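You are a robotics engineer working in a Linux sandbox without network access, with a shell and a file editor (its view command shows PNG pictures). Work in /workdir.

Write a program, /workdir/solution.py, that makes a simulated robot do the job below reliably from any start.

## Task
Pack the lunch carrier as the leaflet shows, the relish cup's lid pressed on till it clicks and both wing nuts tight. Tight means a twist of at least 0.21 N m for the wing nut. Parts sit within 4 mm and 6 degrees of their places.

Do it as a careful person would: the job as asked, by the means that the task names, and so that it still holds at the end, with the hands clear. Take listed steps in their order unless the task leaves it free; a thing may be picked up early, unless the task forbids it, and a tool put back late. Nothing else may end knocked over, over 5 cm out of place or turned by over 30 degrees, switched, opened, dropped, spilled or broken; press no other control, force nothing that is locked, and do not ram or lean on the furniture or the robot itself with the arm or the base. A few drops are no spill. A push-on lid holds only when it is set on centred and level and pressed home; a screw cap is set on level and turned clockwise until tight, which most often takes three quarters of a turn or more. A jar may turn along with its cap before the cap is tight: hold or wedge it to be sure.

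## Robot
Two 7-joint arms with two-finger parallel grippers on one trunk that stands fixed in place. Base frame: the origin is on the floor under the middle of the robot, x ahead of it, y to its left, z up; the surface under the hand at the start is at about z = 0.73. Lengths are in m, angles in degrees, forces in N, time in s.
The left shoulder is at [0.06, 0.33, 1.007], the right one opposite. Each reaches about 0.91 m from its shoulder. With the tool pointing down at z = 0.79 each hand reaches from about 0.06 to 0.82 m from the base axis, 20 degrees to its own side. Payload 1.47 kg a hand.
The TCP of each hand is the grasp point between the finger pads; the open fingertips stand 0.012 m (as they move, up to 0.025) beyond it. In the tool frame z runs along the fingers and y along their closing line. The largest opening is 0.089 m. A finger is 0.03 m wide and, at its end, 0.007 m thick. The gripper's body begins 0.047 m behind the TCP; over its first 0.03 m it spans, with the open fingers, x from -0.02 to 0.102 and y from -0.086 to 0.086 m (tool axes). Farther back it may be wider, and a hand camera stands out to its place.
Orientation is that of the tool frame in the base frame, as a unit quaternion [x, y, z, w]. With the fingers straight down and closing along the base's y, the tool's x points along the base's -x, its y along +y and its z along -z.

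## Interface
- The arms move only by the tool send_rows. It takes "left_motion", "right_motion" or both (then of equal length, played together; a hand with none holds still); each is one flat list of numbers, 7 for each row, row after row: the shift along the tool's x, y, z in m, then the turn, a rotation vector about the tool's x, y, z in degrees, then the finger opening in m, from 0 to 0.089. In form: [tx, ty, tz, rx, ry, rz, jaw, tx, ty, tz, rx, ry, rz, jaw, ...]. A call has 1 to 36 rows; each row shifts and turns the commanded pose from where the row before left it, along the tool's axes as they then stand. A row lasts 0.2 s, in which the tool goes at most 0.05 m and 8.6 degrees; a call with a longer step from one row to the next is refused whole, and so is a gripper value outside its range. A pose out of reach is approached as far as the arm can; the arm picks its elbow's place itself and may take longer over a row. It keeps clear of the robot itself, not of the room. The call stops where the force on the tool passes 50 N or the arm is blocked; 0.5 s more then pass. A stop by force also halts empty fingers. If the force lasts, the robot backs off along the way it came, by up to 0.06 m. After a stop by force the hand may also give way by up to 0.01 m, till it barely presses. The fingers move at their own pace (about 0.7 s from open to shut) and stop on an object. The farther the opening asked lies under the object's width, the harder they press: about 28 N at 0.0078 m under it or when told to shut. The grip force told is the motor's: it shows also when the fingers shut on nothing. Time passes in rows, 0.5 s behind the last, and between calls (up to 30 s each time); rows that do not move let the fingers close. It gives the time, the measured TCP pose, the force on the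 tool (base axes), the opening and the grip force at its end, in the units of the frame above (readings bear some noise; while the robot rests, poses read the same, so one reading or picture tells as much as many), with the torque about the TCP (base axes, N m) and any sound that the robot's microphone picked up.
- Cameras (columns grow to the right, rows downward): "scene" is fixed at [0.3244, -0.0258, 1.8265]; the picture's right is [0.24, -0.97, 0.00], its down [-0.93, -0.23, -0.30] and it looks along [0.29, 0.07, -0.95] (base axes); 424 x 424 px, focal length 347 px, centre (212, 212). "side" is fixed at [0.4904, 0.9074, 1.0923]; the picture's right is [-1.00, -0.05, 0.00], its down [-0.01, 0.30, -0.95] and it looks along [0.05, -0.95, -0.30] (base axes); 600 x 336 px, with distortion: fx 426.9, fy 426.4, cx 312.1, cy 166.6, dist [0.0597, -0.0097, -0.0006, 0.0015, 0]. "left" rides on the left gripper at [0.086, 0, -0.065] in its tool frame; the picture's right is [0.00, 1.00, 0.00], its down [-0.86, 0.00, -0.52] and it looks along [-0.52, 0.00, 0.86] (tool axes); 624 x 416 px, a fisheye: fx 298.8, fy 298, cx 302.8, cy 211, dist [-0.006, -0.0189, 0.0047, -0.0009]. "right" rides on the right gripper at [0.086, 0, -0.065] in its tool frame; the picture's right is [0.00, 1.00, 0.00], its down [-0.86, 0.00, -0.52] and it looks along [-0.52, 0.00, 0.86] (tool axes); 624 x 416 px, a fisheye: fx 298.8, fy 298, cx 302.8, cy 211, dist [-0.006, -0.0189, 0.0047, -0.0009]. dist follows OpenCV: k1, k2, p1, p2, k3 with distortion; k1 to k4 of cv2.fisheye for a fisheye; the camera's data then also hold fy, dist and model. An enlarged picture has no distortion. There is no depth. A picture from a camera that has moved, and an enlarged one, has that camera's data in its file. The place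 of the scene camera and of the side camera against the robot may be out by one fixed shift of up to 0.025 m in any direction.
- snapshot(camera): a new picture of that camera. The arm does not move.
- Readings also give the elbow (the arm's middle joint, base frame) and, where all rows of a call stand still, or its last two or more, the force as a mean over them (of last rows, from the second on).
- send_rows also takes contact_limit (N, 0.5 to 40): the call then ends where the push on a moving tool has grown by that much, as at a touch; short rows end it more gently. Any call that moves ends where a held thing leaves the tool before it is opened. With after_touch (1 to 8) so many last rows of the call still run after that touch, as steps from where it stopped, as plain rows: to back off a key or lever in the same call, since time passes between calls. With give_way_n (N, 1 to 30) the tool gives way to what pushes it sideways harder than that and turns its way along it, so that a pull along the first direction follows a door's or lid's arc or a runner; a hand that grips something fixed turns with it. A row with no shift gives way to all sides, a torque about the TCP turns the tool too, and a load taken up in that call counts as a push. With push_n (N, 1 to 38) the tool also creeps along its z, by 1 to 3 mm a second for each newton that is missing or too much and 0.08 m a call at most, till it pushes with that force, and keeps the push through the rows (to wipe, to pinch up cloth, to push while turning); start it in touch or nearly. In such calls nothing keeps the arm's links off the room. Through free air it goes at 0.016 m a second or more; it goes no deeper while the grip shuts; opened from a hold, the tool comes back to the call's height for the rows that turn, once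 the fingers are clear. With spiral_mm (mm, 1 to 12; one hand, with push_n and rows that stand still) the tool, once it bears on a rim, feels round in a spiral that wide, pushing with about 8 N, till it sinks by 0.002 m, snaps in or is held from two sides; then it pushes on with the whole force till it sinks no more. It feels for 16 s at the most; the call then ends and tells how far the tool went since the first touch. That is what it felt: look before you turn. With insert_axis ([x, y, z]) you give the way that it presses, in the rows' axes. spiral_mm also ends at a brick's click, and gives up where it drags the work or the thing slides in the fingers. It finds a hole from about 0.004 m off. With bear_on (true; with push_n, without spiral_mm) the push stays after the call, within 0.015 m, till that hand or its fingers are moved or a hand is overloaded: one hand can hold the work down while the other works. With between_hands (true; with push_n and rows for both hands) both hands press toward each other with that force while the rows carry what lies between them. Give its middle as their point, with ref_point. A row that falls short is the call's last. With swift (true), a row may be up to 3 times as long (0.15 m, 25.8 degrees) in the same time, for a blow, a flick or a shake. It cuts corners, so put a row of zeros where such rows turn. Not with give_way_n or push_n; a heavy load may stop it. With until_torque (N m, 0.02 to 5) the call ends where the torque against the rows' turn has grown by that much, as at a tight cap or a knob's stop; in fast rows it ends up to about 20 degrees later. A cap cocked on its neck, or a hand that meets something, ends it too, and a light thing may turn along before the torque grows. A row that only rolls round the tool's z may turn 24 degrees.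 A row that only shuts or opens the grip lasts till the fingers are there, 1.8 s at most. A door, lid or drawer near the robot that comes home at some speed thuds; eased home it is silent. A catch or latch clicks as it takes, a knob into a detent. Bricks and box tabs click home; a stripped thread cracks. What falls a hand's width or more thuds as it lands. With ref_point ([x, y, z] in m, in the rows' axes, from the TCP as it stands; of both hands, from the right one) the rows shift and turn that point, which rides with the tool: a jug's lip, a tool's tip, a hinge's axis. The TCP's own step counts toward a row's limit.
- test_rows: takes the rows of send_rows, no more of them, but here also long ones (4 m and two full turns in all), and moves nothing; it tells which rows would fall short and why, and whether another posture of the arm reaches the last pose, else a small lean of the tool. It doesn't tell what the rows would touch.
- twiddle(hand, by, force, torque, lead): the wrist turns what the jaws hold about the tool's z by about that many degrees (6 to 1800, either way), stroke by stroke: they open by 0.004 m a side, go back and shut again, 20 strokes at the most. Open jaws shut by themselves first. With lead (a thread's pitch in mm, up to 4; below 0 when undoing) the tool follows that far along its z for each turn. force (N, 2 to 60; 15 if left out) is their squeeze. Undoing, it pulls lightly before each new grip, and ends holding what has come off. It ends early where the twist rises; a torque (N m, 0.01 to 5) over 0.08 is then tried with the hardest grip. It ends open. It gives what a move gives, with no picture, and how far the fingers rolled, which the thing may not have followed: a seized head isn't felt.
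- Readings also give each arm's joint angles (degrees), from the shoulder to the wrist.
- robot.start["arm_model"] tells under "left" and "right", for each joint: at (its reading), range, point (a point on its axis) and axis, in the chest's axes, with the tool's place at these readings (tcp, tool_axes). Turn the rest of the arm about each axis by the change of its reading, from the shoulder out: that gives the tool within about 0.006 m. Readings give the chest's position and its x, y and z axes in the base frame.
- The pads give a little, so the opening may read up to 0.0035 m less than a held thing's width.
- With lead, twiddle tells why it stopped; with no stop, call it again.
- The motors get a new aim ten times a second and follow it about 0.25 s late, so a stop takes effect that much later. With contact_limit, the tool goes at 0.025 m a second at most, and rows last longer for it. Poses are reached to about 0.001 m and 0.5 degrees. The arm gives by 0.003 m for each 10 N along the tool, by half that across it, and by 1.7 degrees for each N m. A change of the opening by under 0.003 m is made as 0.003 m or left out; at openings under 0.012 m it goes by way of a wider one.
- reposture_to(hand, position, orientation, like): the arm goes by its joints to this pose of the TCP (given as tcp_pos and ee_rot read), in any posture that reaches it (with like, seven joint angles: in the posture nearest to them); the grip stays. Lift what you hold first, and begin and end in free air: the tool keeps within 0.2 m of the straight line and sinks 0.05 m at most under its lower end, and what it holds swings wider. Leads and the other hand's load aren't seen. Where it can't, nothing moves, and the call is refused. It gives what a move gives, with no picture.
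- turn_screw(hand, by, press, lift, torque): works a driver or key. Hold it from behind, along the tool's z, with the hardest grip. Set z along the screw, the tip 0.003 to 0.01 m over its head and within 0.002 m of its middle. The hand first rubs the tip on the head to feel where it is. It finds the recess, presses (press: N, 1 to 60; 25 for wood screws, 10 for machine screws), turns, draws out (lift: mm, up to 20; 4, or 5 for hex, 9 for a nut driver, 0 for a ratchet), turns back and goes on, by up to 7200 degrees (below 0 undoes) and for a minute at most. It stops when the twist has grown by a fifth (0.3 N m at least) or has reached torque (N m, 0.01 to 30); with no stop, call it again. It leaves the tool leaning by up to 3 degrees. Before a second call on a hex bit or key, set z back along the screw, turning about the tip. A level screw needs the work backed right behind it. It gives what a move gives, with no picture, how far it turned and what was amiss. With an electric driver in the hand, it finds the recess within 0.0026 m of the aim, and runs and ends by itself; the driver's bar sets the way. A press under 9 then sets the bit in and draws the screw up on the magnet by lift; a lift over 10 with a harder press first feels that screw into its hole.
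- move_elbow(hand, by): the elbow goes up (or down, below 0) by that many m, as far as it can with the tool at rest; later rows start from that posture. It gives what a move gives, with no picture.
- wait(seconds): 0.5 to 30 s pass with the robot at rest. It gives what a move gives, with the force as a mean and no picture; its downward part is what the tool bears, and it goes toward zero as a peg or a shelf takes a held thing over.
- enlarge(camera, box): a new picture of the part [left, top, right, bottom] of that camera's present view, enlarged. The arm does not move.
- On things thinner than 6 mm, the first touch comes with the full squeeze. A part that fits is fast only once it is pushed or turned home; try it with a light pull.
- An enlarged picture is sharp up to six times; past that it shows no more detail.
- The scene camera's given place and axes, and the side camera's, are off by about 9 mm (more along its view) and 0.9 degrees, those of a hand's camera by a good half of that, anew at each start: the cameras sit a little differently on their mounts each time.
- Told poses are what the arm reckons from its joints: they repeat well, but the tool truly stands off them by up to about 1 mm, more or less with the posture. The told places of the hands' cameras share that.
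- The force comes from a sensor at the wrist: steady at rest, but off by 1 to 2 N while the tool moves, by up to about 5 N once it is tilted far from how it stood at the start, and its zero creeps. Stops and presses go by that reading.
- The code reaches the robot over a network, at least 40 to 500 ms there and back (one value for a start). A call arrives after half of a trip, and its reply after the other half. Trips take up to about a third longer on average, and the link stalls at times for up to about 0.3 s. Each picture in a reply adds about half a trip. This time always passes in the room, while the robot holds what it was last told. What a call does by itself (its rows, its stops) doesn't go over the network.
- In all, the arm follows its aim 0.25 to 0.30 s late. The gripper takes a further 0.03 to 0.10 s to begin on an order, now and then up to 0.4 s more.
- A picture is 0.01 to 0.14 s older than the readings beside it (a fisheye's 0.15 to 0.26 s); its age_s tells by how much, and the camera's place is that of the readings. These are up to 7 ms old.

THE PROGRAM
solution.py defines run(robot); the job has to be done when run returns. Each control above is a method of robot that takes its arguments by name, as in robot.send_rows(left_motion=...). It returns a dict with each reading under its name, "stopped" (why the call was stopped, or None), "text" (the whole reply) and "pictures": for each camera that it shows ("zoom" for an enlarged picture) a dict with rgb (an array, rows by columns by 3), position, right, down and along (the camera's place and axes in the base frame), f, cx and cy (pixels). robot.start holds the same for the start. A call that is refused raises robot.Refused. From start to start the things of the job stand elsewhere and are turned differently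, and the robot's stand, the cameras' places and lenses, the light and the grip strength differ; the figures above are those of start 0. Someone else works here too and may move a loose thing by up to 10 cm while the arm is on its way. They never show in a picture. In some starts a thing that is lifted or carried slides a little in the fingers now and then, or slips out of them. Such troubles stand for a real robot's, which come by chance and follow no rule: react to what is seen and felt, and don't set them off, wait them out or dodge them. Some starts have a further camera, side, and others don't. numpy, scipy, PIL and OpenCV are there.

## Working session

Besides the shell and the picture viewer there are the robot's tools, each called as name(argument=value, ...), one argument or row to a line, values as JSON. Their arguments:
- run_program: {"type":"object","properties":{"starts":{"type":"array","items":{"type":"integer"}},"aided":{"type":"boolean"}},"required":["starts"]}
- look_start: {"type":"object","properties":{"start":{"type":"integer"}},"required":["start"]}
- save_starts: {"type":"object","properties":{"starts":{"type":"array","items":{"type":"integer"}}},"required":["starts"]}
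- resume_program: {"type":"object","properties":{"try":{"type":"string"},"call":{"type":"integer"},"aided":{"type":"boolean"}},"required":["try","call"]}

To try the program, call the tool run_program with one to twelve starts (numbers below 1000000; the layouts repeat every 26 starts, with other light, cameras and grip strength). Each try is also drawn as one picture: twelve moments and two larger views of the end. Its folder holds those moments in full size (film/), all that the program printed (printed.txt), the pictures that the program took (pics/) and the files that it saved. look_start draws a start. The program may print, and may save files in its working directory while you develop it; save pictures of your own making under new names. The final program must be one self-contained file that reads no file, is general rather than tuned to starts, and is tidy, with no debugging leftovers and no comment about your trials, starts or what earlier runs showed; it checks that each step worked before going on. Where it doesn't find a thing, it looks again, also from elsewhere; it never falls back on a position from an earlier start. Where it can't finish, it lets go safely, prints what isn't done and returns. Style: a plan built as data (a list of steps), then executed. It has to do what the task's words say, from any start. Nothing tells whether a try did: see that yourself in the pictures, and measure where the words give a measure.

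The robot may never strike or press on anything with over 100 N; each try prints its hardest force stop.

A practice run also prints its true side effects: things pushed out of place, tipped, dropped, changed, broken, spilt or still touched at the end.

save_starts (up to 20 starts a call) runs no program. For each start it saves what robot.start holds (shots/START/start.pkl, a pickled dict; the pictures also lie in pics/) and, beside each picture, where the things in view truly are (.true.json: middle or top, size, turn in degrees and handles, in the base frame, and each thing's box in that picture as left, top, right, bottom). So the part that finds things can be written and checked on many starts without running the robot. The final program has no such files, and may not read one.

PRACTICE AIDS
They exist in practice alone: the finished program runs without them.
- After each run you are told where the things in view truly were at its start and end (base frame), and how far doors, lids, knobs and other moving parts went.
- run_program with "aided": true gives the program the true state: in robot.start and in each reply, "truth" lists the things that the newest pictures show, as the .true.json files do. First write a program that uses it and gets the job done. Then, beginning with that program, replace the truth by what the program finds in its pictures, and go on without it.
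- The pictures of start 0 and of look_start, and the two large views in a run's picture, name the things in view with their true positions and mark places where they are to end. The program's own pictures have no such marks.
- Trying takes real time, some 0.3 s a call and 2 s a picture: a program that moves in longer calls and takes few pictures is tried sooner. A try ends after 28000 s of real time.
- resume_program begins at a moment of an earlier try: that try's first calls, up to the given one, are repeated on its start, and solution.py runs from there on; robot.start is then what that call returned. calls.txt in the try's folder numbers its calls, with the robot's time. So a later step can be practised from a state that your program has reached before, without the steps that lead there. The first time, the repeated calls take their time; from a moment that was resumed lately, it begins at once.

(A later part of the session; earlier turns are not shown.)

View /tmp/m.png

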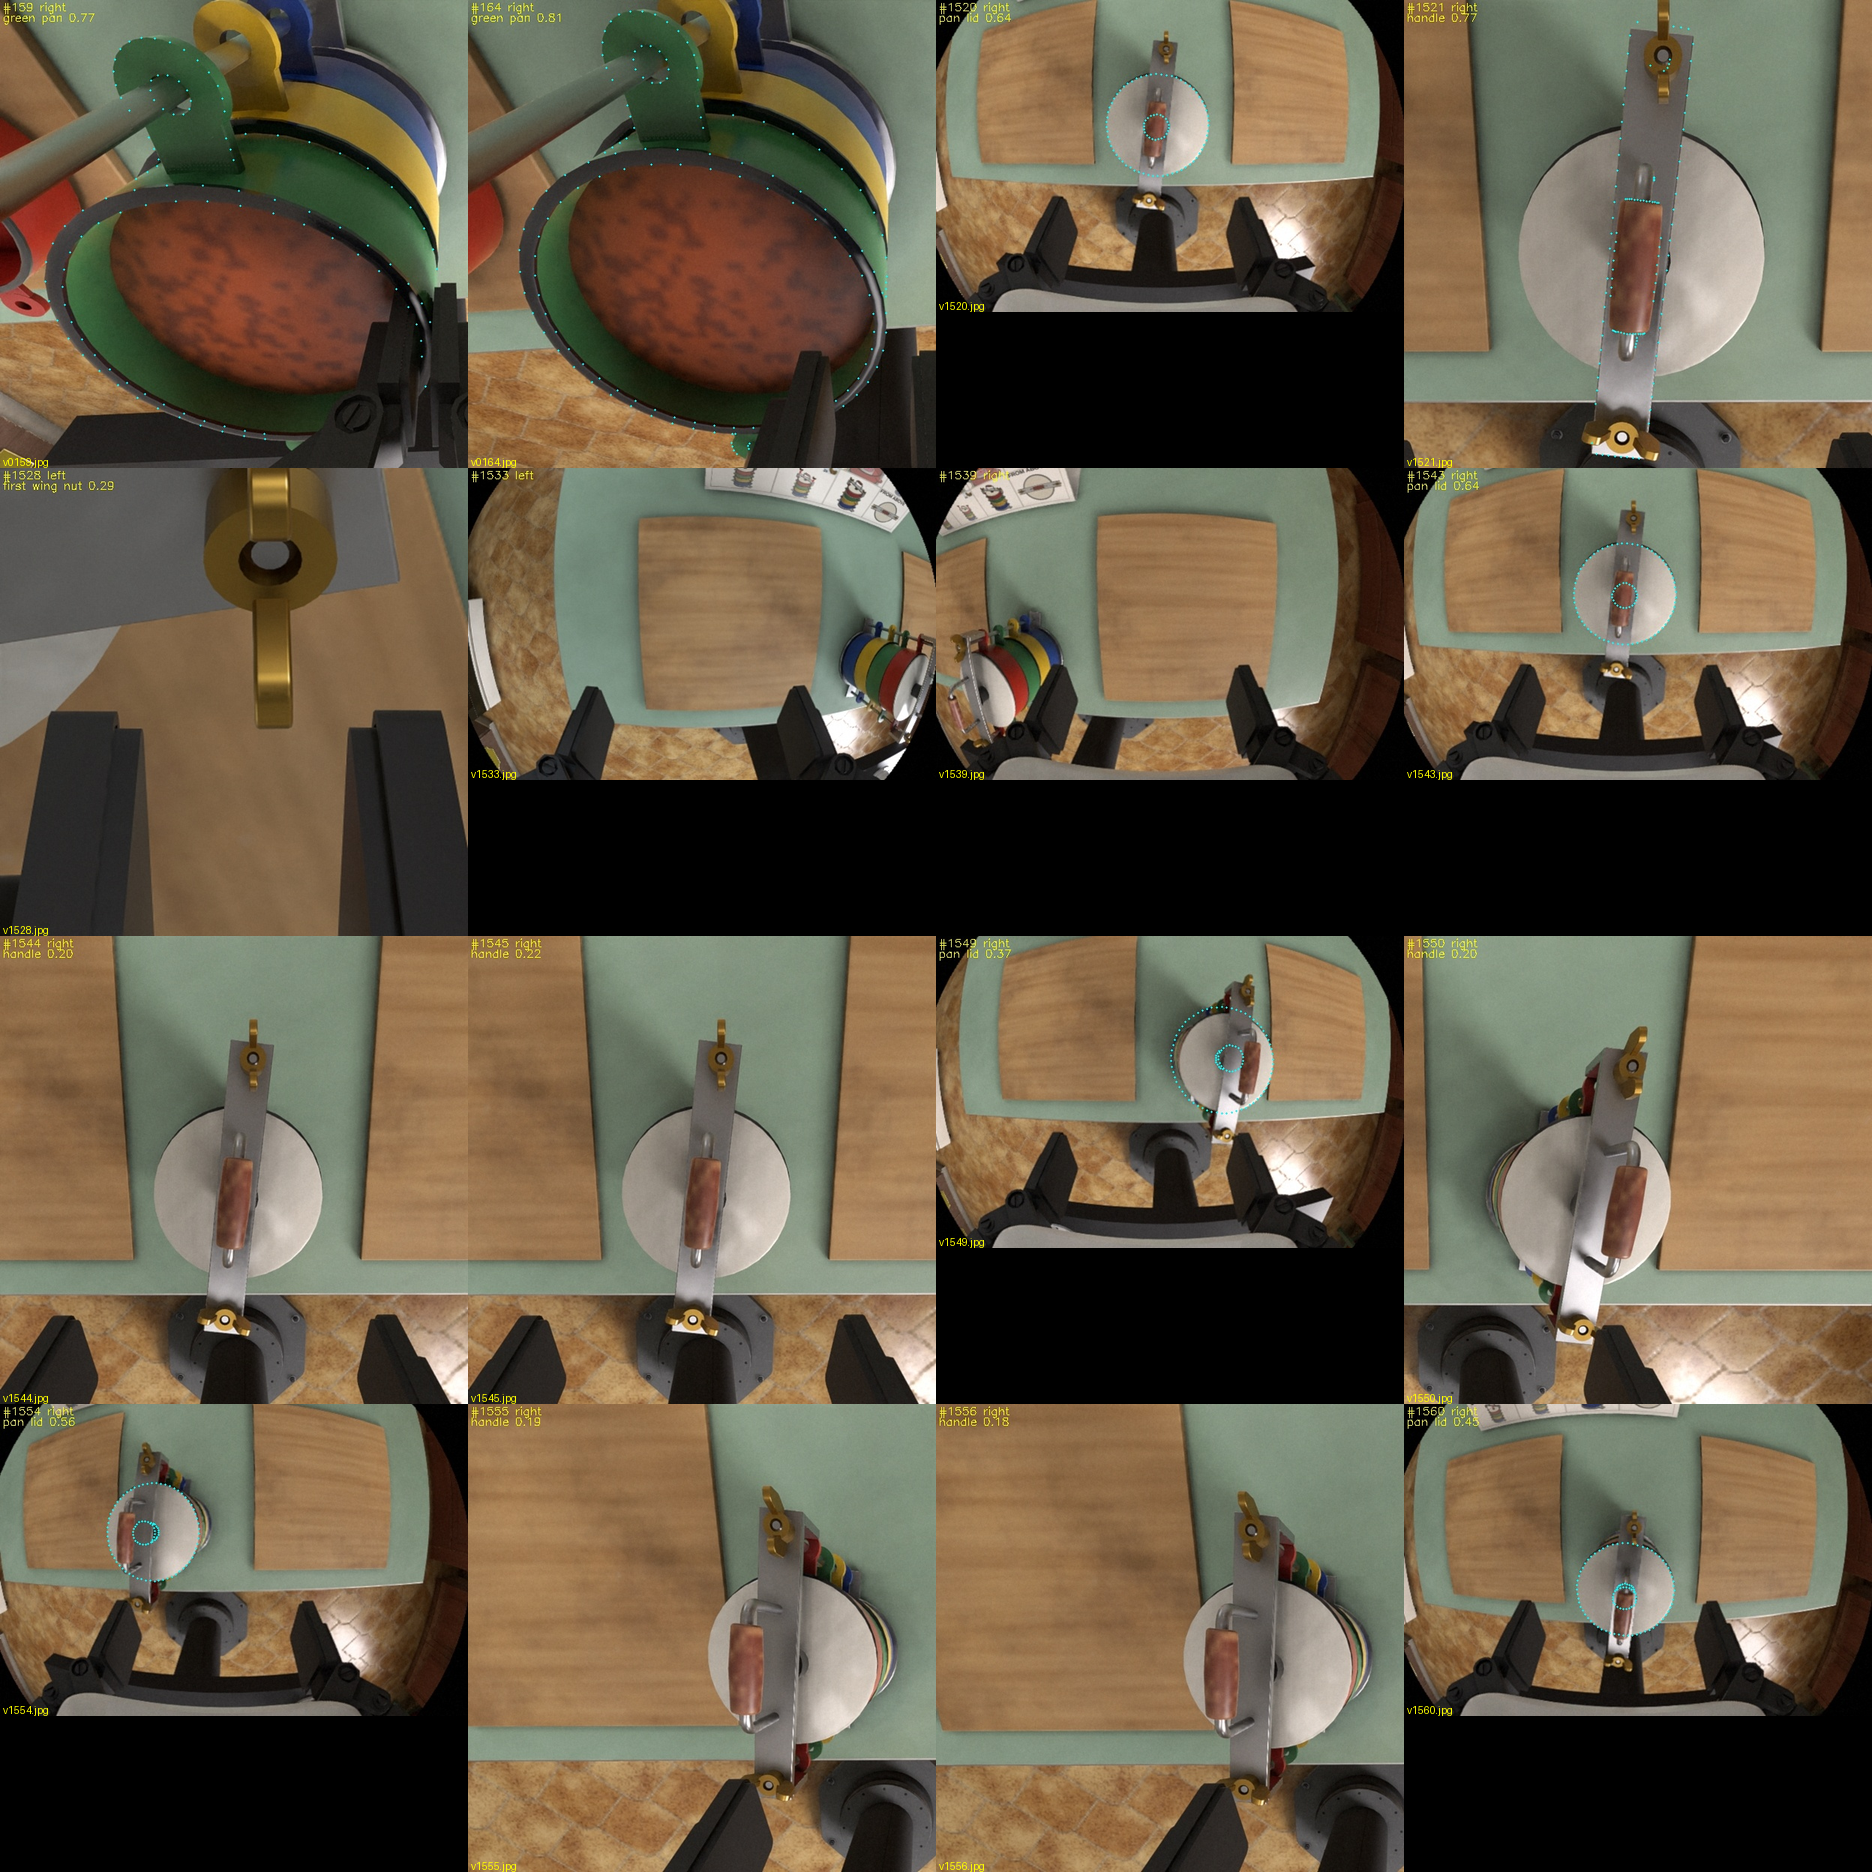

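```bash
cd /workdir; cat build.sh; wc -l src/*; cat src/50_job.py
```

```text
#!/bin/bash
# usage: build.sh [dev files...]  -> solution.py
cd /workdir; cat src/*.py "$@" > solution.py; python -m py_compile solution.py && wc -l solution.py
  233 src/10_geometry.py
   37 src/20_gripper.py
  185 src/25_parts.py
  217 src/30_vision.py
  155 src/35_finding.py
  274 src/40_hand.py
  142 src/45_grips.py
  749 src/50_job.py
   64 src/60_plan.py
 2056 total


# ---------------------------------------------------------------- the job

LOOSE_PARTS = [FRAME, *PANS, HANDLE, PAN_LID, CUP, CUP_LID]
LID_TOP = 165  # mm from the foot of the frame to the top of the pan lid
NUT_ENTRY = 4.6  # mm that a nut slips over the rod's tip before its thread takes
SEATED = 2.3 * MM
AROUND = list(0.8 * MM * np.array([0 * X, X, -X, Y, -Y, 0 * X]))
WING_OPENING, LAST_ROLL, FINAL_TURN = 0.016, 140, 70
TIGHT = 0.38  # N m, with a margin for the wrist sensor and the friction of the thread
SURVEY_SPOTS = [(0.62, 0.29), (0.62, 0.08), (0.62, 0.48), (0.52, 0.18), (0.52, 0.40), (0.68, 0.20)]


def hands_apart(A, B):
    """The least distance between two grippers."""
    points = carry(inv(A) @ B, HAND_SKIN)
    return min(solid.distance(points).min() for solid in BODY_SOLIDS + CAMERA_SOLIDS)


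def crowding(hand, T, other, U):
    """0 if two arms keep well apart at these poses, and infinite if they would meet."""
    apart = np.linalg.norm(hand.bones(T)[:, None] - other.bones(U), axis=2).min()
    return max(0, 0.22 - apart) / 0.03 if apart > 0.14 else np.inf


def backed_off(T):
    return shifted(T, 0.006 * Z - 0.08 * T[:3, 2])


def foot_of(part, T):
    """The point under the middle of a part, at the height that it rests on."""
    points = carry(T, part.skin)
    return np.r_[(points.min(0) + points.max(0))[:2] / 2, points[:, 2].min()]


def sits(part, T, seat):
    """Whether a part at the pose T is on its seat. A nut that is anywhere near is on the rod, and that has moved."""
    off, (aside, rise) = inv(seat) @ T, (9 * MM, 3 * MM) if part in NUTS else (3 * MM, 4 * MM)
    turned = len(part.marks) > 1 and abs(wrap(yaw_of(off), 180)) > 4
    return bool(np.linalg.norm(off[:2, 3]) < aside and abs(off[2, 3]) < rise and tilt_of(off) < 4 and not turned)


class Job:
    """places holds the pose of each part that is known, homes the point on which each last lay on the table.
    packed lists the parts that ride on the frame; aimed is the part on its way there, with its seat on the frame.
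    tried lists the tool poses that were used on each part, so that another try goes another way."""

    def __init__(self, robot):
        self.robot = robot
        self.hands = [Hand(robot, "left"), Hand(robot, "right")]
        self.places, self.homes, self.aimed = {}, {}, None
        self.found, self.packed, self.centred, self.snug, self.fastened = [], [], [], [], []
        self.out, self.tried = [], []

    # Moving about.

    @property
    def ceiling(self):
        return TABLE_Z + (0.255 if HANDLE in self.packed else 0.222)

    def move(self, hand, goal):
        if hand not in self.out:
            self.out.append(hand)
        hand.go(hand.raised(hand.pose, self.ceiling), hand.raised(goal, self.ceiling))
        if hand.twisted and not hand.load:
            hand.untwist_arm()
            hand.go(hand.raised(goal, self.ceiling))
        hand.lift_elbow()
        hand.go(goal)

    def travel(self, hand, goal):
        """Moves one hand, with the other out of the way."""
        for other in [h for h in self.out if h is not hand]:
            self.park(other)
        self.move(hand, goal)

    def park(self, hand):
        self.move(hand, hand.parked)
        self.out.remove(hand)

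    def obstacles(self, without=()):
        return np.vstack([np.zeros((0, 3))] + [carry(T, part.skin) for part, T in self.places.items()
                                               if part not in without])

    def cramp(self, T, opening, obstacles, back=Z, margin=2 * MM):
        """How tight a fit it is for the hand to come to T from the direction back."""
        near = obstacles[np.linalg.norm(obstacles[:, :2] - T[:2, 3], axis=1) < 0.2]
        points = carry(inv(T), np.vstack([near - h * back for h in (0, 0.015, 0.04, 0.08)] + [[(9, 9, 9)]]))
        points = points[points[:, 2] < max(0.05, points[:, 2].min() + MM)]
        skin = carry(T, HAND_SKIN)
        room = min([s.distance(points).min() for s in finger_solids(opening) + BODY_SOLIDS + CAMERA_SOLIDS]
                   + [skin[:, 2].min() - BOARD_Z - 0.005])
        overreach = max(0, skin[:, 0].max() - max(0.8, T[0, 3] + 0.04)) / 0.015
        return np.inf if room < margin else max(0, 1 - room / 0.02) ** 2 * 4 + overreach

    def easiest(self, hand, poses, opening, obstacles, rise, least=np.inf):
        """Of some tool poses, each to be reached from that much higher, the easiest: (effort, its index)."""
        strains, best = [max(hand.strain(T), hand.strain(shifted(T, rise * Z))) for T in poses], None
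        for k in np.argsort(strains):
            if strains[k] < least and (effort := strains[k] + self.cramp(poses[k], opening, obstacles)) < least:
                least, best = effort, k
        return (np.inf, None) if best is None else (least, best)

    def choose(self, part, grips, goals, rise):
        """The hand and the grip that take the part to one of the goals with least effort, and that goal's index."""
        at, obstacles = self.locate(part), self.obstacles(without=[part])
        options, least, choice = grips(at), np.inf, None
        for g in options:
            g.cost += sum(p is part and gap(T, at @ g.at)[1] < 12 for p, T in self.tried)
        options = [(g.cost + hand.strain(at @ g.at), hand, g) for g in options for hand in self.hands]
        for cost, hand, g in sorted(options, key=lambda option: option[0]):
            if cost < least:
                cost = g.cost + self.easiest(hand, [at @ g.at], g.opening, obstacles, 0.03, least - g.cost)[0]
            if cost < least:
                more, k = self.easiest(hand, [goal @ g.at for goal in goals], g.opening, obstacles, rise, least - cost)
                if k is not None:
                    least, choice = cost + more, (hand, g, k)
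        if choice is None:
            raise OutOfReach(f"there is no free way to take the {part.name}")
        return choice

    # Looking.

    def calibrate(self, hand):
        for y in (0.32, 0.2, 0.42, 0.26):
            hand.jaw = 0.05
            self.travel(hand, hand.posed(np.array([0.52, y * hand.outward, 1.0]), -Z, 0))
            mount, quality = find_mount([hand.zoom([180, 190, 430, 416])])
            if quality > 0.8:
                hand.mount = mount
                return
        raise Trouble(f"the {hand.side} camera does not show its fingers clearly")

    def overlook(self, hand, place):
        """A wide picture, nearly straight down, with the TCP at that place."""
        hand.jaw = WIDE_OPEN
        self.travel(hand, pose(place, rot(Y, -20) @ rot(X, 180)))
        return hand.wide()

    def seek(self, hand, view, part, z):
        """Searches a wide picture for a part at about the height z, and looks closer at what is small or may have
        fallen over: (match, pose)."""
        view.screens = [(other, T) for other, T in self.places.items() if other in self.packed + NUTS]
        if part in NUTS:
            fits = (nut_near(part, blob, self.look(hand, [blob], 0.03)) for blob in brass_blobs(view, z)[:5])
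            return next((fit for fit in fits if fit[0] > 0.55), NO_FIT)
        if not (part.fallen and part in self.homes):
            return spot(part, view, z)
        most, best = 0, NO_FIT
        for rests in [[UPRIGHT]] + part.fallen:
            score, T = spot(part, view, z, rests)
            if score > 0.4:
                close = self.look(hand, carry(T, part.skin), 0.02)
                score, T = rest_near(part, T, close, z, rests)
                if score > 0.55 and right_colour(part, T, close):
                    evidence = (score - 0.45) * len(seen_outline(part, T, close))
                    most, best = (evidence, (score, T)) if evidence > most else (most, best)
        return best

    def survey(self, hand, where, parts):
        """Looks over the table from one place for those of the parts that are not known."""
        view = self.overlook(hand, (where[0], 0.03 + where[1] * hand.outward, 1.0))
        for part in [p for p in parts if p not in self.places]:
            score, T = self.seek(hand, view, part, TABLE_Z if part is FRAME else BOARD_Z)
            if (score > (0.45 if part is FRAME else 0.55) and abs(T[1, 3] - view.eye[1]) < 0.36
                    and all(np.linalg.norm((T - other)[:2, 3]) > 0.02 for other in self.places.values())):
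                self.places[part] = T

    def locate(self, part):
        for where in SURVEY_SPOTS:
            for hand in sorted(self.hands, key=lambda h: h not in self.out):
                if part not in self.places:
                    self.survey(hand, where, NUTS if part in NUTS else LOOSE_PARTS)
        if part not in self.places:
            raise Trouble(f"the {part.name} is nowhere to be seen")
        return self.places[part]

    @property
    def screens(self):
        return [(part, self.places[part]) for part in self.packed]

    def look(self, hand, points, margin=0.006):
        view = hand.look(points, margin)
        view.screens += self.screens
        return view

    def measure(self, hand, part, guess, reach, swing=0):
        """Fits a part from close by, within reach (mm) of a guess: (match, pose)."""
        view = self.look(hand, carry(guess, part.skin), reach * MM)
        fit = near_fit(part, guess, view, reach, swing)
        return near_fit(part, guess, view, reach, 90) if fit[0] < 0.55 and part in NUTS else fit

    def sight(self, hand, part, reach):
        score, T = self.measure(hand, part, self.places[part], reach)
        if score < 0.55:
            raise Trouble(f"the {part.name} is no longer where it was")
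        self.places[part] = T
        return T

    def check_hold(self, hand):
        view = self.look(hand, carry(hand.pose @ hand.hold, hand.load.skin), 0.01)
        score, T = hold_fit(hand.load, view.tool @ hand.hold, view)
        if score < 0.55 or not hand.grips_something:
            raise Trouble(f"the {hand.load.name} is not in the fingers as it was")
        hand.hold = inv(view.tool) @ T

    def vantage(self, hand, point, like):
        """A pose above everything, turned much as like is, from which the camera looks steeply down on a point."""
        options, around = [], point + 0.01 * grid(SIDES, SIDES, (-1, 0))
        yaws = 0, -30, 30, -60, 60, -100, 100, -140, 140, 180
        for yaw, ahead, aside in grid(yaws, (0.062, 0.1), (0, -0.045, 0.045)):
            T = pose(like[:3, 3], rot(Z, yaw) @ like[:3, :3])
            T = hand.raised(shifted(T, flat(point - carry(T, (ahead, aside, 0)))), self.ceiling)
            if hand.sees(T, around, self.screens).all():
                slant = np.linalg.norm(unit(hand.lens(T).eye - point)[:2])
                options.append((hand.strain(T) / 3 + 2 * slant + abs(yaw) / 90, len(options), T))
        if not options or not np.isfinite(min(options)[0]):
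            raise Trouble(f"the {hand.side} hand finds no place to look from")
        return min(options)[2]

    def sight_rod(self, hand, side, reach):
        tip = rod_tip(self.places[FRAME], side)
        view = self.look(hand, carry(tip, [(0, 0, 0), (0, 0, -0.02)]), (reach + 6) * MM)
        score, T = rod_near(tip, view, reach)
        if score < 0.38:
            raise Trouble("a rod is not where it was")
        return side, view.eye, T[:3, 3]

    def side_of(self, nut):
        return np.sign(carry(inv(self.places[FRAME]), self.places[nut][:3, 3])[0])

    def move_carrier(self, frame):
        by = frame @ inv(self.places[FRAME])
        for part in [FRAME] + self.packed:
            self.places[part] = by @ self.places[part]
            if part in NUTS:
                self.places[part][:2, 3] = rod_tip(frame, self.side_of(part))[:2, 3]

    def follow(self, top, seen):
        """Moves the carrier as a whole so that a part at its top is where it was seen."""
        was = self.places[top]
        yaw = wrap(yaw_of(seen) - yaw_of(was), 180) if top.period else 0
        self.move_carrier(level(flat(seen[:3, 3]), yaw) @ pose(-flat(was[:3, 3])) @ self.places[FRAME])

    def find_carrier(self):
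        """Finds the carrier by its widest part in view, and measures it by the part that was last threaded on."""
        hand = self.out[0]
        for ahead, aside in ((0, 0), (0, 0.08), (0, -0.08), (0.07, 0), (-0.07, 0)):
            x, y = self.places[FRAME][:2, 3]
            view = self.overlook(hand, (x - 0.05 + ahead, y + aside, 1.04))
            if self.check_landing(hand, view):
                return
            top = [part for part in [FRAME] + self.packed if part in [FRAME, *PANS, HANDLE]][-1]
            mark = PAN_LID if PAN_LID in self.packed else top
            for score, seen in (near_fit(mark, self.places[mark], view, 8), spot(mark, view, self.places[mark][2, 3])):
                if score > 0.35:
                    before = dict(self.places)
                    self.follow(mark, seen)
                    score, seen = self.measure(hand, top, self.places[top], 4, swing=0 if mark is top else 90)
                    if score > 0.5:
                        return self.follow(top, seen)
                    self.places = before
        raise Trouble("the carrier is nowhere to be seen")

    def check_landing(self, hand, view):
        """Looks on the carrier for a part that got lost on its way there."""
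        if not self.aimed or self.aimed[0] in self.places:
            return False
        part, seat = self.aimed[0], self.places[FRAME] @ self.aimed[1]
        top = min(seat[2, 3] + 8 * MM, self.places[FRAME][2, 3] + LID_TOP * MM)
        score, T = self.seek(hand, view, part, top) if part.fallen else NO_FIT
        if T is None:
            score, T = self.measure(hand, part, seat, 5 if part in NUTS else 24)
        if score > 0.55:
            self.places[part] = T
            if sits(part, T, seat):
                self.pack(part)
        return score > 0.55

    def fit_frame(self, sightings):
        frame, miss = frame_from(self.places[FRAME], sightings)
        if miss > 0.8 * MM:
            raise Trouble("the rods do not stand where they should")
        self.move_carrier(frame)

    def find_rods(self, hand, over, known=False):
        """Measures the frame by its rod tips, with the hand turned much as at the pose over, and gives the side of
        the rod nearer to the camera. If the frame is known, it is enough that this rod is still in its place."""
        tips = {side: rod_tip(self.places[FRAME], side)[:3, 3] for side in SIDES}
        sides, sightings = sorted(SIDES, key=lambda side: -carry(inv(over), tips[side])[0]), []
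        for side in sides:
            self.travel(hand, self.vantage(hand, tips[side], over))
< truncated lines 308-476 >
...       obstacles, 0.03)[0] < np.inf)
        self.put_down(hand, next(goals, standing(self.homes[part], 0)))

    def check_seat(self, hand, part, seat):
        if not sits(part, self.sight(hand, part, 3), seat):
            raise Trouble(f"the {part.name} does not sit as it should")
        self.pack(part)

    def pack(self, part):
        self.places[part], self.aimed = levelled(self.places[part]), None
        self.packed.append(part)

    def unpack(self, part):
        """No longer counts on a part being on its seat, so that the next look round checks it."""
        self.aimed = part, inv(self.places[FRAME]) @ self.places[part]
        self.packed.remove(part)

    def free_hands(self):
        """Takes the hands off the work, putting back whatever they still carry."""
        for hand in self.out[::-1]:
            hand.rest()
            hand.aim = hand.told
            if hand.load and hand.grips_something:
                self.lift_clear(hand)
                self.put_back(hand)
            elif hand.pose[2, 3] < self.ceiling or tilt_of(hand.pose) < 150:
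                if hand.grips_something:
                    hand.set_jaw(hand.read("opening") + 0.012)
                hand.load = None
                hand.go(hand.drawn_in(backed_off(hand.pose)), stride=8 * MM)
            hand.load = None

    def retire(self):
        self.free_hands()
        for hand in self.out[::-1]:
            self.park(hand)

    # The steps.

    def take_stock(self, frame):
        """With the hands free, looks anew for the loose parts and the carrier."""
        self.free_hands()
        self.places = {part: T for part, T in self.places.items() if part in [frame] + self.packed}
        for hand in self.hands:
            if hand.mount is CAMERA_MOUNT:
                self.calibrate(hand)
            self.survey(hand, SURVEY_SPOTS[0], LOOSE_PARTS)
        self.locate(frame)
        self.find_carrier()
        self.found.append(frame)

    def thread_on(self, part, grips, height):
        """Lowers a part over both rods till its foot is that high (mm) on the frame."""
        seats = [level(height * MM * Z, yaw) for yaw in (0, 180)]
        entry = (ROD_TOP - height) * MM - part.marks[0, 2]

        def tool(rise):
            return shifted(self.places[FRAME] @ seats[k], rise * Z) @ inv(hand.hold)

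        goals, afresh = [self.places[FRAME] @ seat for seat in seats], not (self.holder(part) or self.has_fallen(part))
        if afresh:
            hand, g, k = self.choose(part, grips, goals, entry + 0.025)
            self.find_rods(hand, shifted(goals[k], entry * Z) @ g.at)
        hand, k = self.fetch(part, grips, goals, entry + 0.025)
        near = self.find_rods(hand, tool(entry), known=afresh)
        self.travel(hand, hand.raised(tool(entry), self.ceiling))
        self.check_hold(hand)
        if not hand.feel(tool(entry + 0.011), 5, stride=5 * MM):
            raise Trouble(f"the {part.name} met something over the rods")
        asked = hand.line_up(tool(entry + 0.005), 0.7 * MM)
        if not hand.feel(shifted(asked, -0.017 * Z), 3, stride=1 * MM):
            raise Trouble(f"the {part.name} does not go over the rods")
        self.sight_rod(hand, near, 2)
        if self.lower(hand, tool, shifted(asked, -(entry + 0.005) * Z), [0 * X] * 2, 5, 4 * MM) > 8 * MM:
            raise Trouble(f"the {part.name} sticks on the rods")
        self.let_go(hand)
        self.check_seat(hand, part, self.places[FRAME] @ seats[k])

    def set_on(self, part, grips, support, height):
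        """Sets a round part on the middle of another, with its foot that much (mm) higher than the other's."""
        def seat():
            return level(self.places[support][:3, 3] + height * MM * Z, 20 * k)

        def tool(rise):
            return shifted(seat(), rise * Z) @ inv(hand.hold)

        goals = [level(self.places[support][:3, 3] + height * MM * Z, yaw) for yaw in range(0, 360, 20)]
        hand, k = self.fetch(part, grips, goals, 0.04)
        self.travel(hand, hand.drawn_in(tool(0.07)))
        try:
            self.sight(hand, support, 8)
        except Trouble:
            if support is CUP:
                self.unpack(CUP)
            raise
        hand.go(tool(0.04), tool(0.025))
        self.check_hold(hand)
        self.sight(hand, support, 2)
        asked = hand.line_up(tool(0.012), 0.5 * MM)
        if self.lower(hand, tool, shifted(asked, -0.012 * Z), AROUND, 3, 1 * MM) > 2 * SEATED:
            raise Trouble(f"the {part.name} does not go down to its seat")
        self.let_go(hand)
        self.check_seat(hand, part, seat())

    def press_home(self, lid):
        """Presses on the middle of a lid till it is heard to click."""
        hand, g, _ = self.choose(lid, fingertip_presses(11.1), [self.places[lid]], 0.03)

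        def tool(rise):
            return shifted(levelled(self.places[lid]), rise * Z) @ g.at

        def clicked():
            return any(word in sound for h in self.hands for sound in h.heard for word in ("snap", "click"))

        hand.jaw = 0
        self.unpack(lid)
        self.travel(hand, tool(0.04))
        self.sight(hand, lid, 4)
        asked = hand.line_up(tool(0.005), 1 * MM)
        hand.bear_on(tool(0), 40, until=clicked)
        hand.go(shifted(asked, -0.006 * Z), tool(0.04), stride=4 * MM)
        if not clicked():
            raise Trouble(f"the {lid.name} does not click")
        self.pack(lid)
        self.fastened.append(lid)

    def centre(self, cup, lid, grips, pan):
        """Measures a closed cup against its pan from above and, if it has wandered, shifts it back by its lid."""
        hand, middle = self.out[0], self.places[pan][:3, 3] + 0.05 * Z
        for _ in range(4):
            self.travel(hand, self.vantage(hand, middle, hand.posed(middle, -Z, 0)))
            off = flat(carry(self.sight(hand, pan, 4), 41 * MM * Z) - carry(self.sight(hand, lid, 24), 11 * MM * Z))
            self.places[cup][:2, 3] = self.places[lid][:2, 3]
            if np.linalg.norm(off) < 2 * MM:
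                return self.centred.append(cup)
            hand = self.grasp(lid, grips, [shifted(self.places[lid], off)], 0.03)
            start = hand.pose
            hand.go(shifted(start, 3 * MM * Z), shifted(start, off + 3 * MM * Z), stride=2 * MM)
            hand.feel(shifted(start, off - 2 * MM * Z), 3, stride=1 * MM)
            self.let_go(hand)
        raise Trouble(f"the {cup.name} does not stay in the middle of the {pan.name}")

    def two_views(self, hand, tip, near):
        """Two poses close to the pose near from which the camera sees a rod's tip from different sides."""
        obstacles, around, options = self.obstacles(), tip + 3 * MM * grid(SIDES, SIDES, (-2, 1)), []
        for shift in grid(span(0.03, 0.015), span(0.03, 0.015), (0, 0.015, 0.03, 0.045)):
            T = shifted(near, shift)
            if hand.sees(T, around, self.screens).all():
                effort = hand.strain(T) + self.cramp(T, hand.grip.opening, obstacles) + shift[2] / 0.045
                effort += sum(part is ROD and gap(T, P)[0] < 0.012 for part, P in self.tried)
                options.append((T, hand.lens(T).eye - tip, effort))
        pairs = [(a[2] + b[2] + 60 / (1 + angle_between(a[1], b[1])), a[0], b[0])
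                 for a, b in itertools.combinations(options, 2)]
        effort, *poses = min(pairs, key=lambda pair: pair[0], default=[np.inf])
        if not np.isfinite(effort):
            raise Trouble(f"the {hand.side} hand finds no place to look from")
        return poses

    def start_nut(self, nut):
        """Sets a nut on a free rod, so deep that the thread keeps it."""
        taken = [self.side_of(other) for other in NUTS if other in self.packed]
        seats = [level(np.array([side * ROD_X, 0, ROD_TOP - NUT_ENTRY]) * MM, yaw)
                 for side in SIDES if side not in taken for yaw in range(0, 360, 15)]

        def tool(rise):
            return shifted(self.places[FRAME] @ seats[k], rise * Z) @ inv(hand.hold)

        goals = [self.places[FRAME] @ seat for seat in seats]
        try:
            hand, k = self.fetch(nut, wing_grips(least_bite=1.6), goals, 0.03)
        except OutOfReach:
            self.aimed = None
            self.put_back(self.pick(nut, moving_grips, [self.locate(nut)], 0.04))
            hand, k = self.fetch(nut, wing_grips(least_bite=0.5), goals, 0.03)
        side, sightings = np.sign(seats[k][0, 3]), []
        self.travel(hand, hand.raised(tool(0.03), self.ceiling))
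        for T in self.two_views(hand, rod_tip(self.places[FRAME], side)[:3, 3], tool(0.025)):
            if not (hand.feel(shifted(T, 0.01 * Z), 6, stride=5 * MM) and hand.feel(T, 6, stride=5 * MM)):
                raise Trouble(f"the {hand.side} hand met something beside the rod")
            self.tried.append((ROD, T))
            sightings.append(self.sight_rod(hand, side, 5))
        self.fit_frame(sightings)
        hand.go(tool(0.025), stride=8 * MM)
        self.check_hold(hand)
        asked = hand.line_up(tool(0.009), 0.4 * MM)
        if self.lower(hand, tool, shifted(asked, -0.009 * Z), AROUND, 3, 1 * MM, beyond=2 * MM) > SEATED:
            raise Trouble(f"the {nut.name} does not slip over the rod's tip")
        self.let_go(hand)
        self.check_seat(hand, nut, self.places[FRAME] @ seats[k])

    def wing_poses(self, hand, nut):
        """The poses in which a hand holds a nut on its rod with room to turn it, the most room first."""
        at = levelled(self.places[nut])
        poses = [at @ g.at for g in face_grips(at)]
        return sorted([T for T in poses if -LAST_ROLL <= hand.roll(T) < LAST_ROLL - FINAL_TURN], key=hand.roll)

    def take_wings(self, hand, nut, like):
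        """From just over a nut on its rod, measures it and closes the fingers on its wings."""
        at = levelled(self.sight(hand, nut, 5))
        T = min([at @ g.at for g in face_grips(at)], key=lambda T: gap(T, like)[1])
        asked = hand.line_up(shifted(T, 0.011 * Z), 0.9 * MM)
        if not hand.feel(shifted(asked, -0.011 * Z), 5):
            raise Trouble(f"the fingers met something on their way round the {nut.name}")
        hand.set_jaw(0)
        if not 2 * MM < hand.read("opening") < 7 * MM:
            raise Trouble(f"the fingers do not lie on the wings of the {nut.name}")
        return inv(hand.pose) @ at

    def leave_wings(self, hand, nut, hold):
        self.places[nut] = hand.pose @ hold
        hand.set_jaw(WING_OPENING)
        hand.go(shifted(hand.pose, 0.02 * Z), stride=8 * MM)

    def run_down(self, nut):
        """Spins a nut down, half a turn at a time, till it meets the handle; the carrier is kept from creeping."""
        hand = min(self.hands, key=lambda h: h.strain(h.posed(self.places[nut][:3, 3] + 0.055 * Z, -Z, 0)))
        hand.jaw = WING_OPENING
        self.travel(hand, shifted(self.wing_poses(hand, nut)[0], 0.02 * Z))
        strokes, first = [], self.sight(hand, nut, 5)
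        while len(strokes) < 20 and strokes.count(False) < 3:
            hold = self.take_wings(hand, nut, hand.pose)
            back = np.clip(flat((first - self.places[nut])[:3, 3]) / 2, -2 * MM, 2 * MM)
            strokes.append(hand.roll_by(min(180, LAST_ROLL - hand.roll(hand.pose)), 10, back, until_torque=0.13))
            self.leave_wings(hand, nut, hold)
            if not strokes[-1] and (self.places[nut] - self.places[FRAME])[2, 3] < (ROD_TOP - NUT_ENTRY - 2.5) * MM:
                self.snug.append(nut)
                return self.find_carrier()
            hand.roll_by(hand.roll(self.wing_poses(hand, nut)[0]) - hand.roll(hand.pose), 20)
        raise Trouble(f"the {nut.name} does not come down on the handle")

    def pair_for(self, nut):
        """The hand that turns a nut and its pose; the other hand and a pose in which it bears on the pan lid."""
        lid = level(self.places[PAN_LID][:3, 3], yaw_of(self.places[FRAME]))
        presses, options = [lid @ T for T in leaning_presses()], []
        obstacles = self.obstacles(without=[PAN_LID, RED, CUP, CUP_LID])
        for turner, holder in itertools.permutations(self.hands):
            strains = [holder.strain(T) + holder.strain(backed_off(T)) for T in presses]
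            for turning in self.wing_poses(turner, nut):
                options += [(turner.strain(turning) + strain / 2, turner, turning, holder, T)
                            for strain, T in zip(strains, presses)]
        least, choice = np.inf, None
        for effort, turner, turning, holder, T in sorted(options, key=lambda option: option[0]):
            if effort < least:
                effort += crowding(turner, turning, holder, T)
            if effort < least:
                room = min(hands_apart(turning @ turn(Z, a), T) for a in (0, FINAL_TURN / 2, FINAL_TURN))
                effort += max(0, 0.05 - room) / 0.015 if room > 0.02 else np.inf
            for rise in (0.006, 0):
                if effort < least:
                    effort += self.cramp(shifted(T, rise * Z), 0, obstacles, -T[:3, 2], 7 * MM) / 2
            if effort < least:
                least, choice = effort, (turner, turning, holder, T)
        if choice is None:
            raise Trouble(f"the hands find no room to turn the {nut.name} and hold the carrier")
        return choice

    def held_stroke(self, nut):
        """Turns a nut on, with the other hand holding the carrier down, as far as there is room; True once tight.
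        If it goes on by much, the other nut may have come slack and no longer counts as tight."""
        turner, turning, holder, press = self.pair_for(nut)
        turner.jaw, holder.jaw = WING_OPENING, 0
        self.travel(turner, shifted(turning, 0.02 * Z))
        self.sight(turner, nut, 5)
        self.move(holder, backed_off(press))
        if not holder.feel(shifted(press, 0.006 * Z), 5, stride=5 * MM):
            raise Trouble(f"the {holder.side} hand met something over the pan lid")
        holder.bear_on(press, 14)
        turner.rest()
        zero, twists = turner.read("wrist_torque")[2], [0, 0]
        hold = self.take_wings(turner, nut, turning)
        while (min(twists[-2:]) < TIGHT and len(twists) < 70 and turner.roll(turner.pose) < LAST_ROLL
               and hands_apart(turner.pose @ turn(Z, 4), press) > 0.015):
            turner.roll_by(4, 2)
            twists.append(turner.read("wrist_torque")[2] - zero)
        if len(twists) > 10:
            self.fastened = [part for part in self.fastened if part not in NUTS]
        self.leave_wings(turner, nut, hold)
        holder.go(shifted(press, 0.006 * Z), backed_off(press), stride=8 * MM)
        self.park(holder)
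        return min(twists[-2:]) >= TIGHT

    def tighten(self, nut):
        for _ in range(5):
            tight = self.held_stroke(nut)
            self.find_carrier()
            if tight:
                return self.fastened.append(nut)
        raise Trouble(f"the {nut.name} turns on without getting tight")
```

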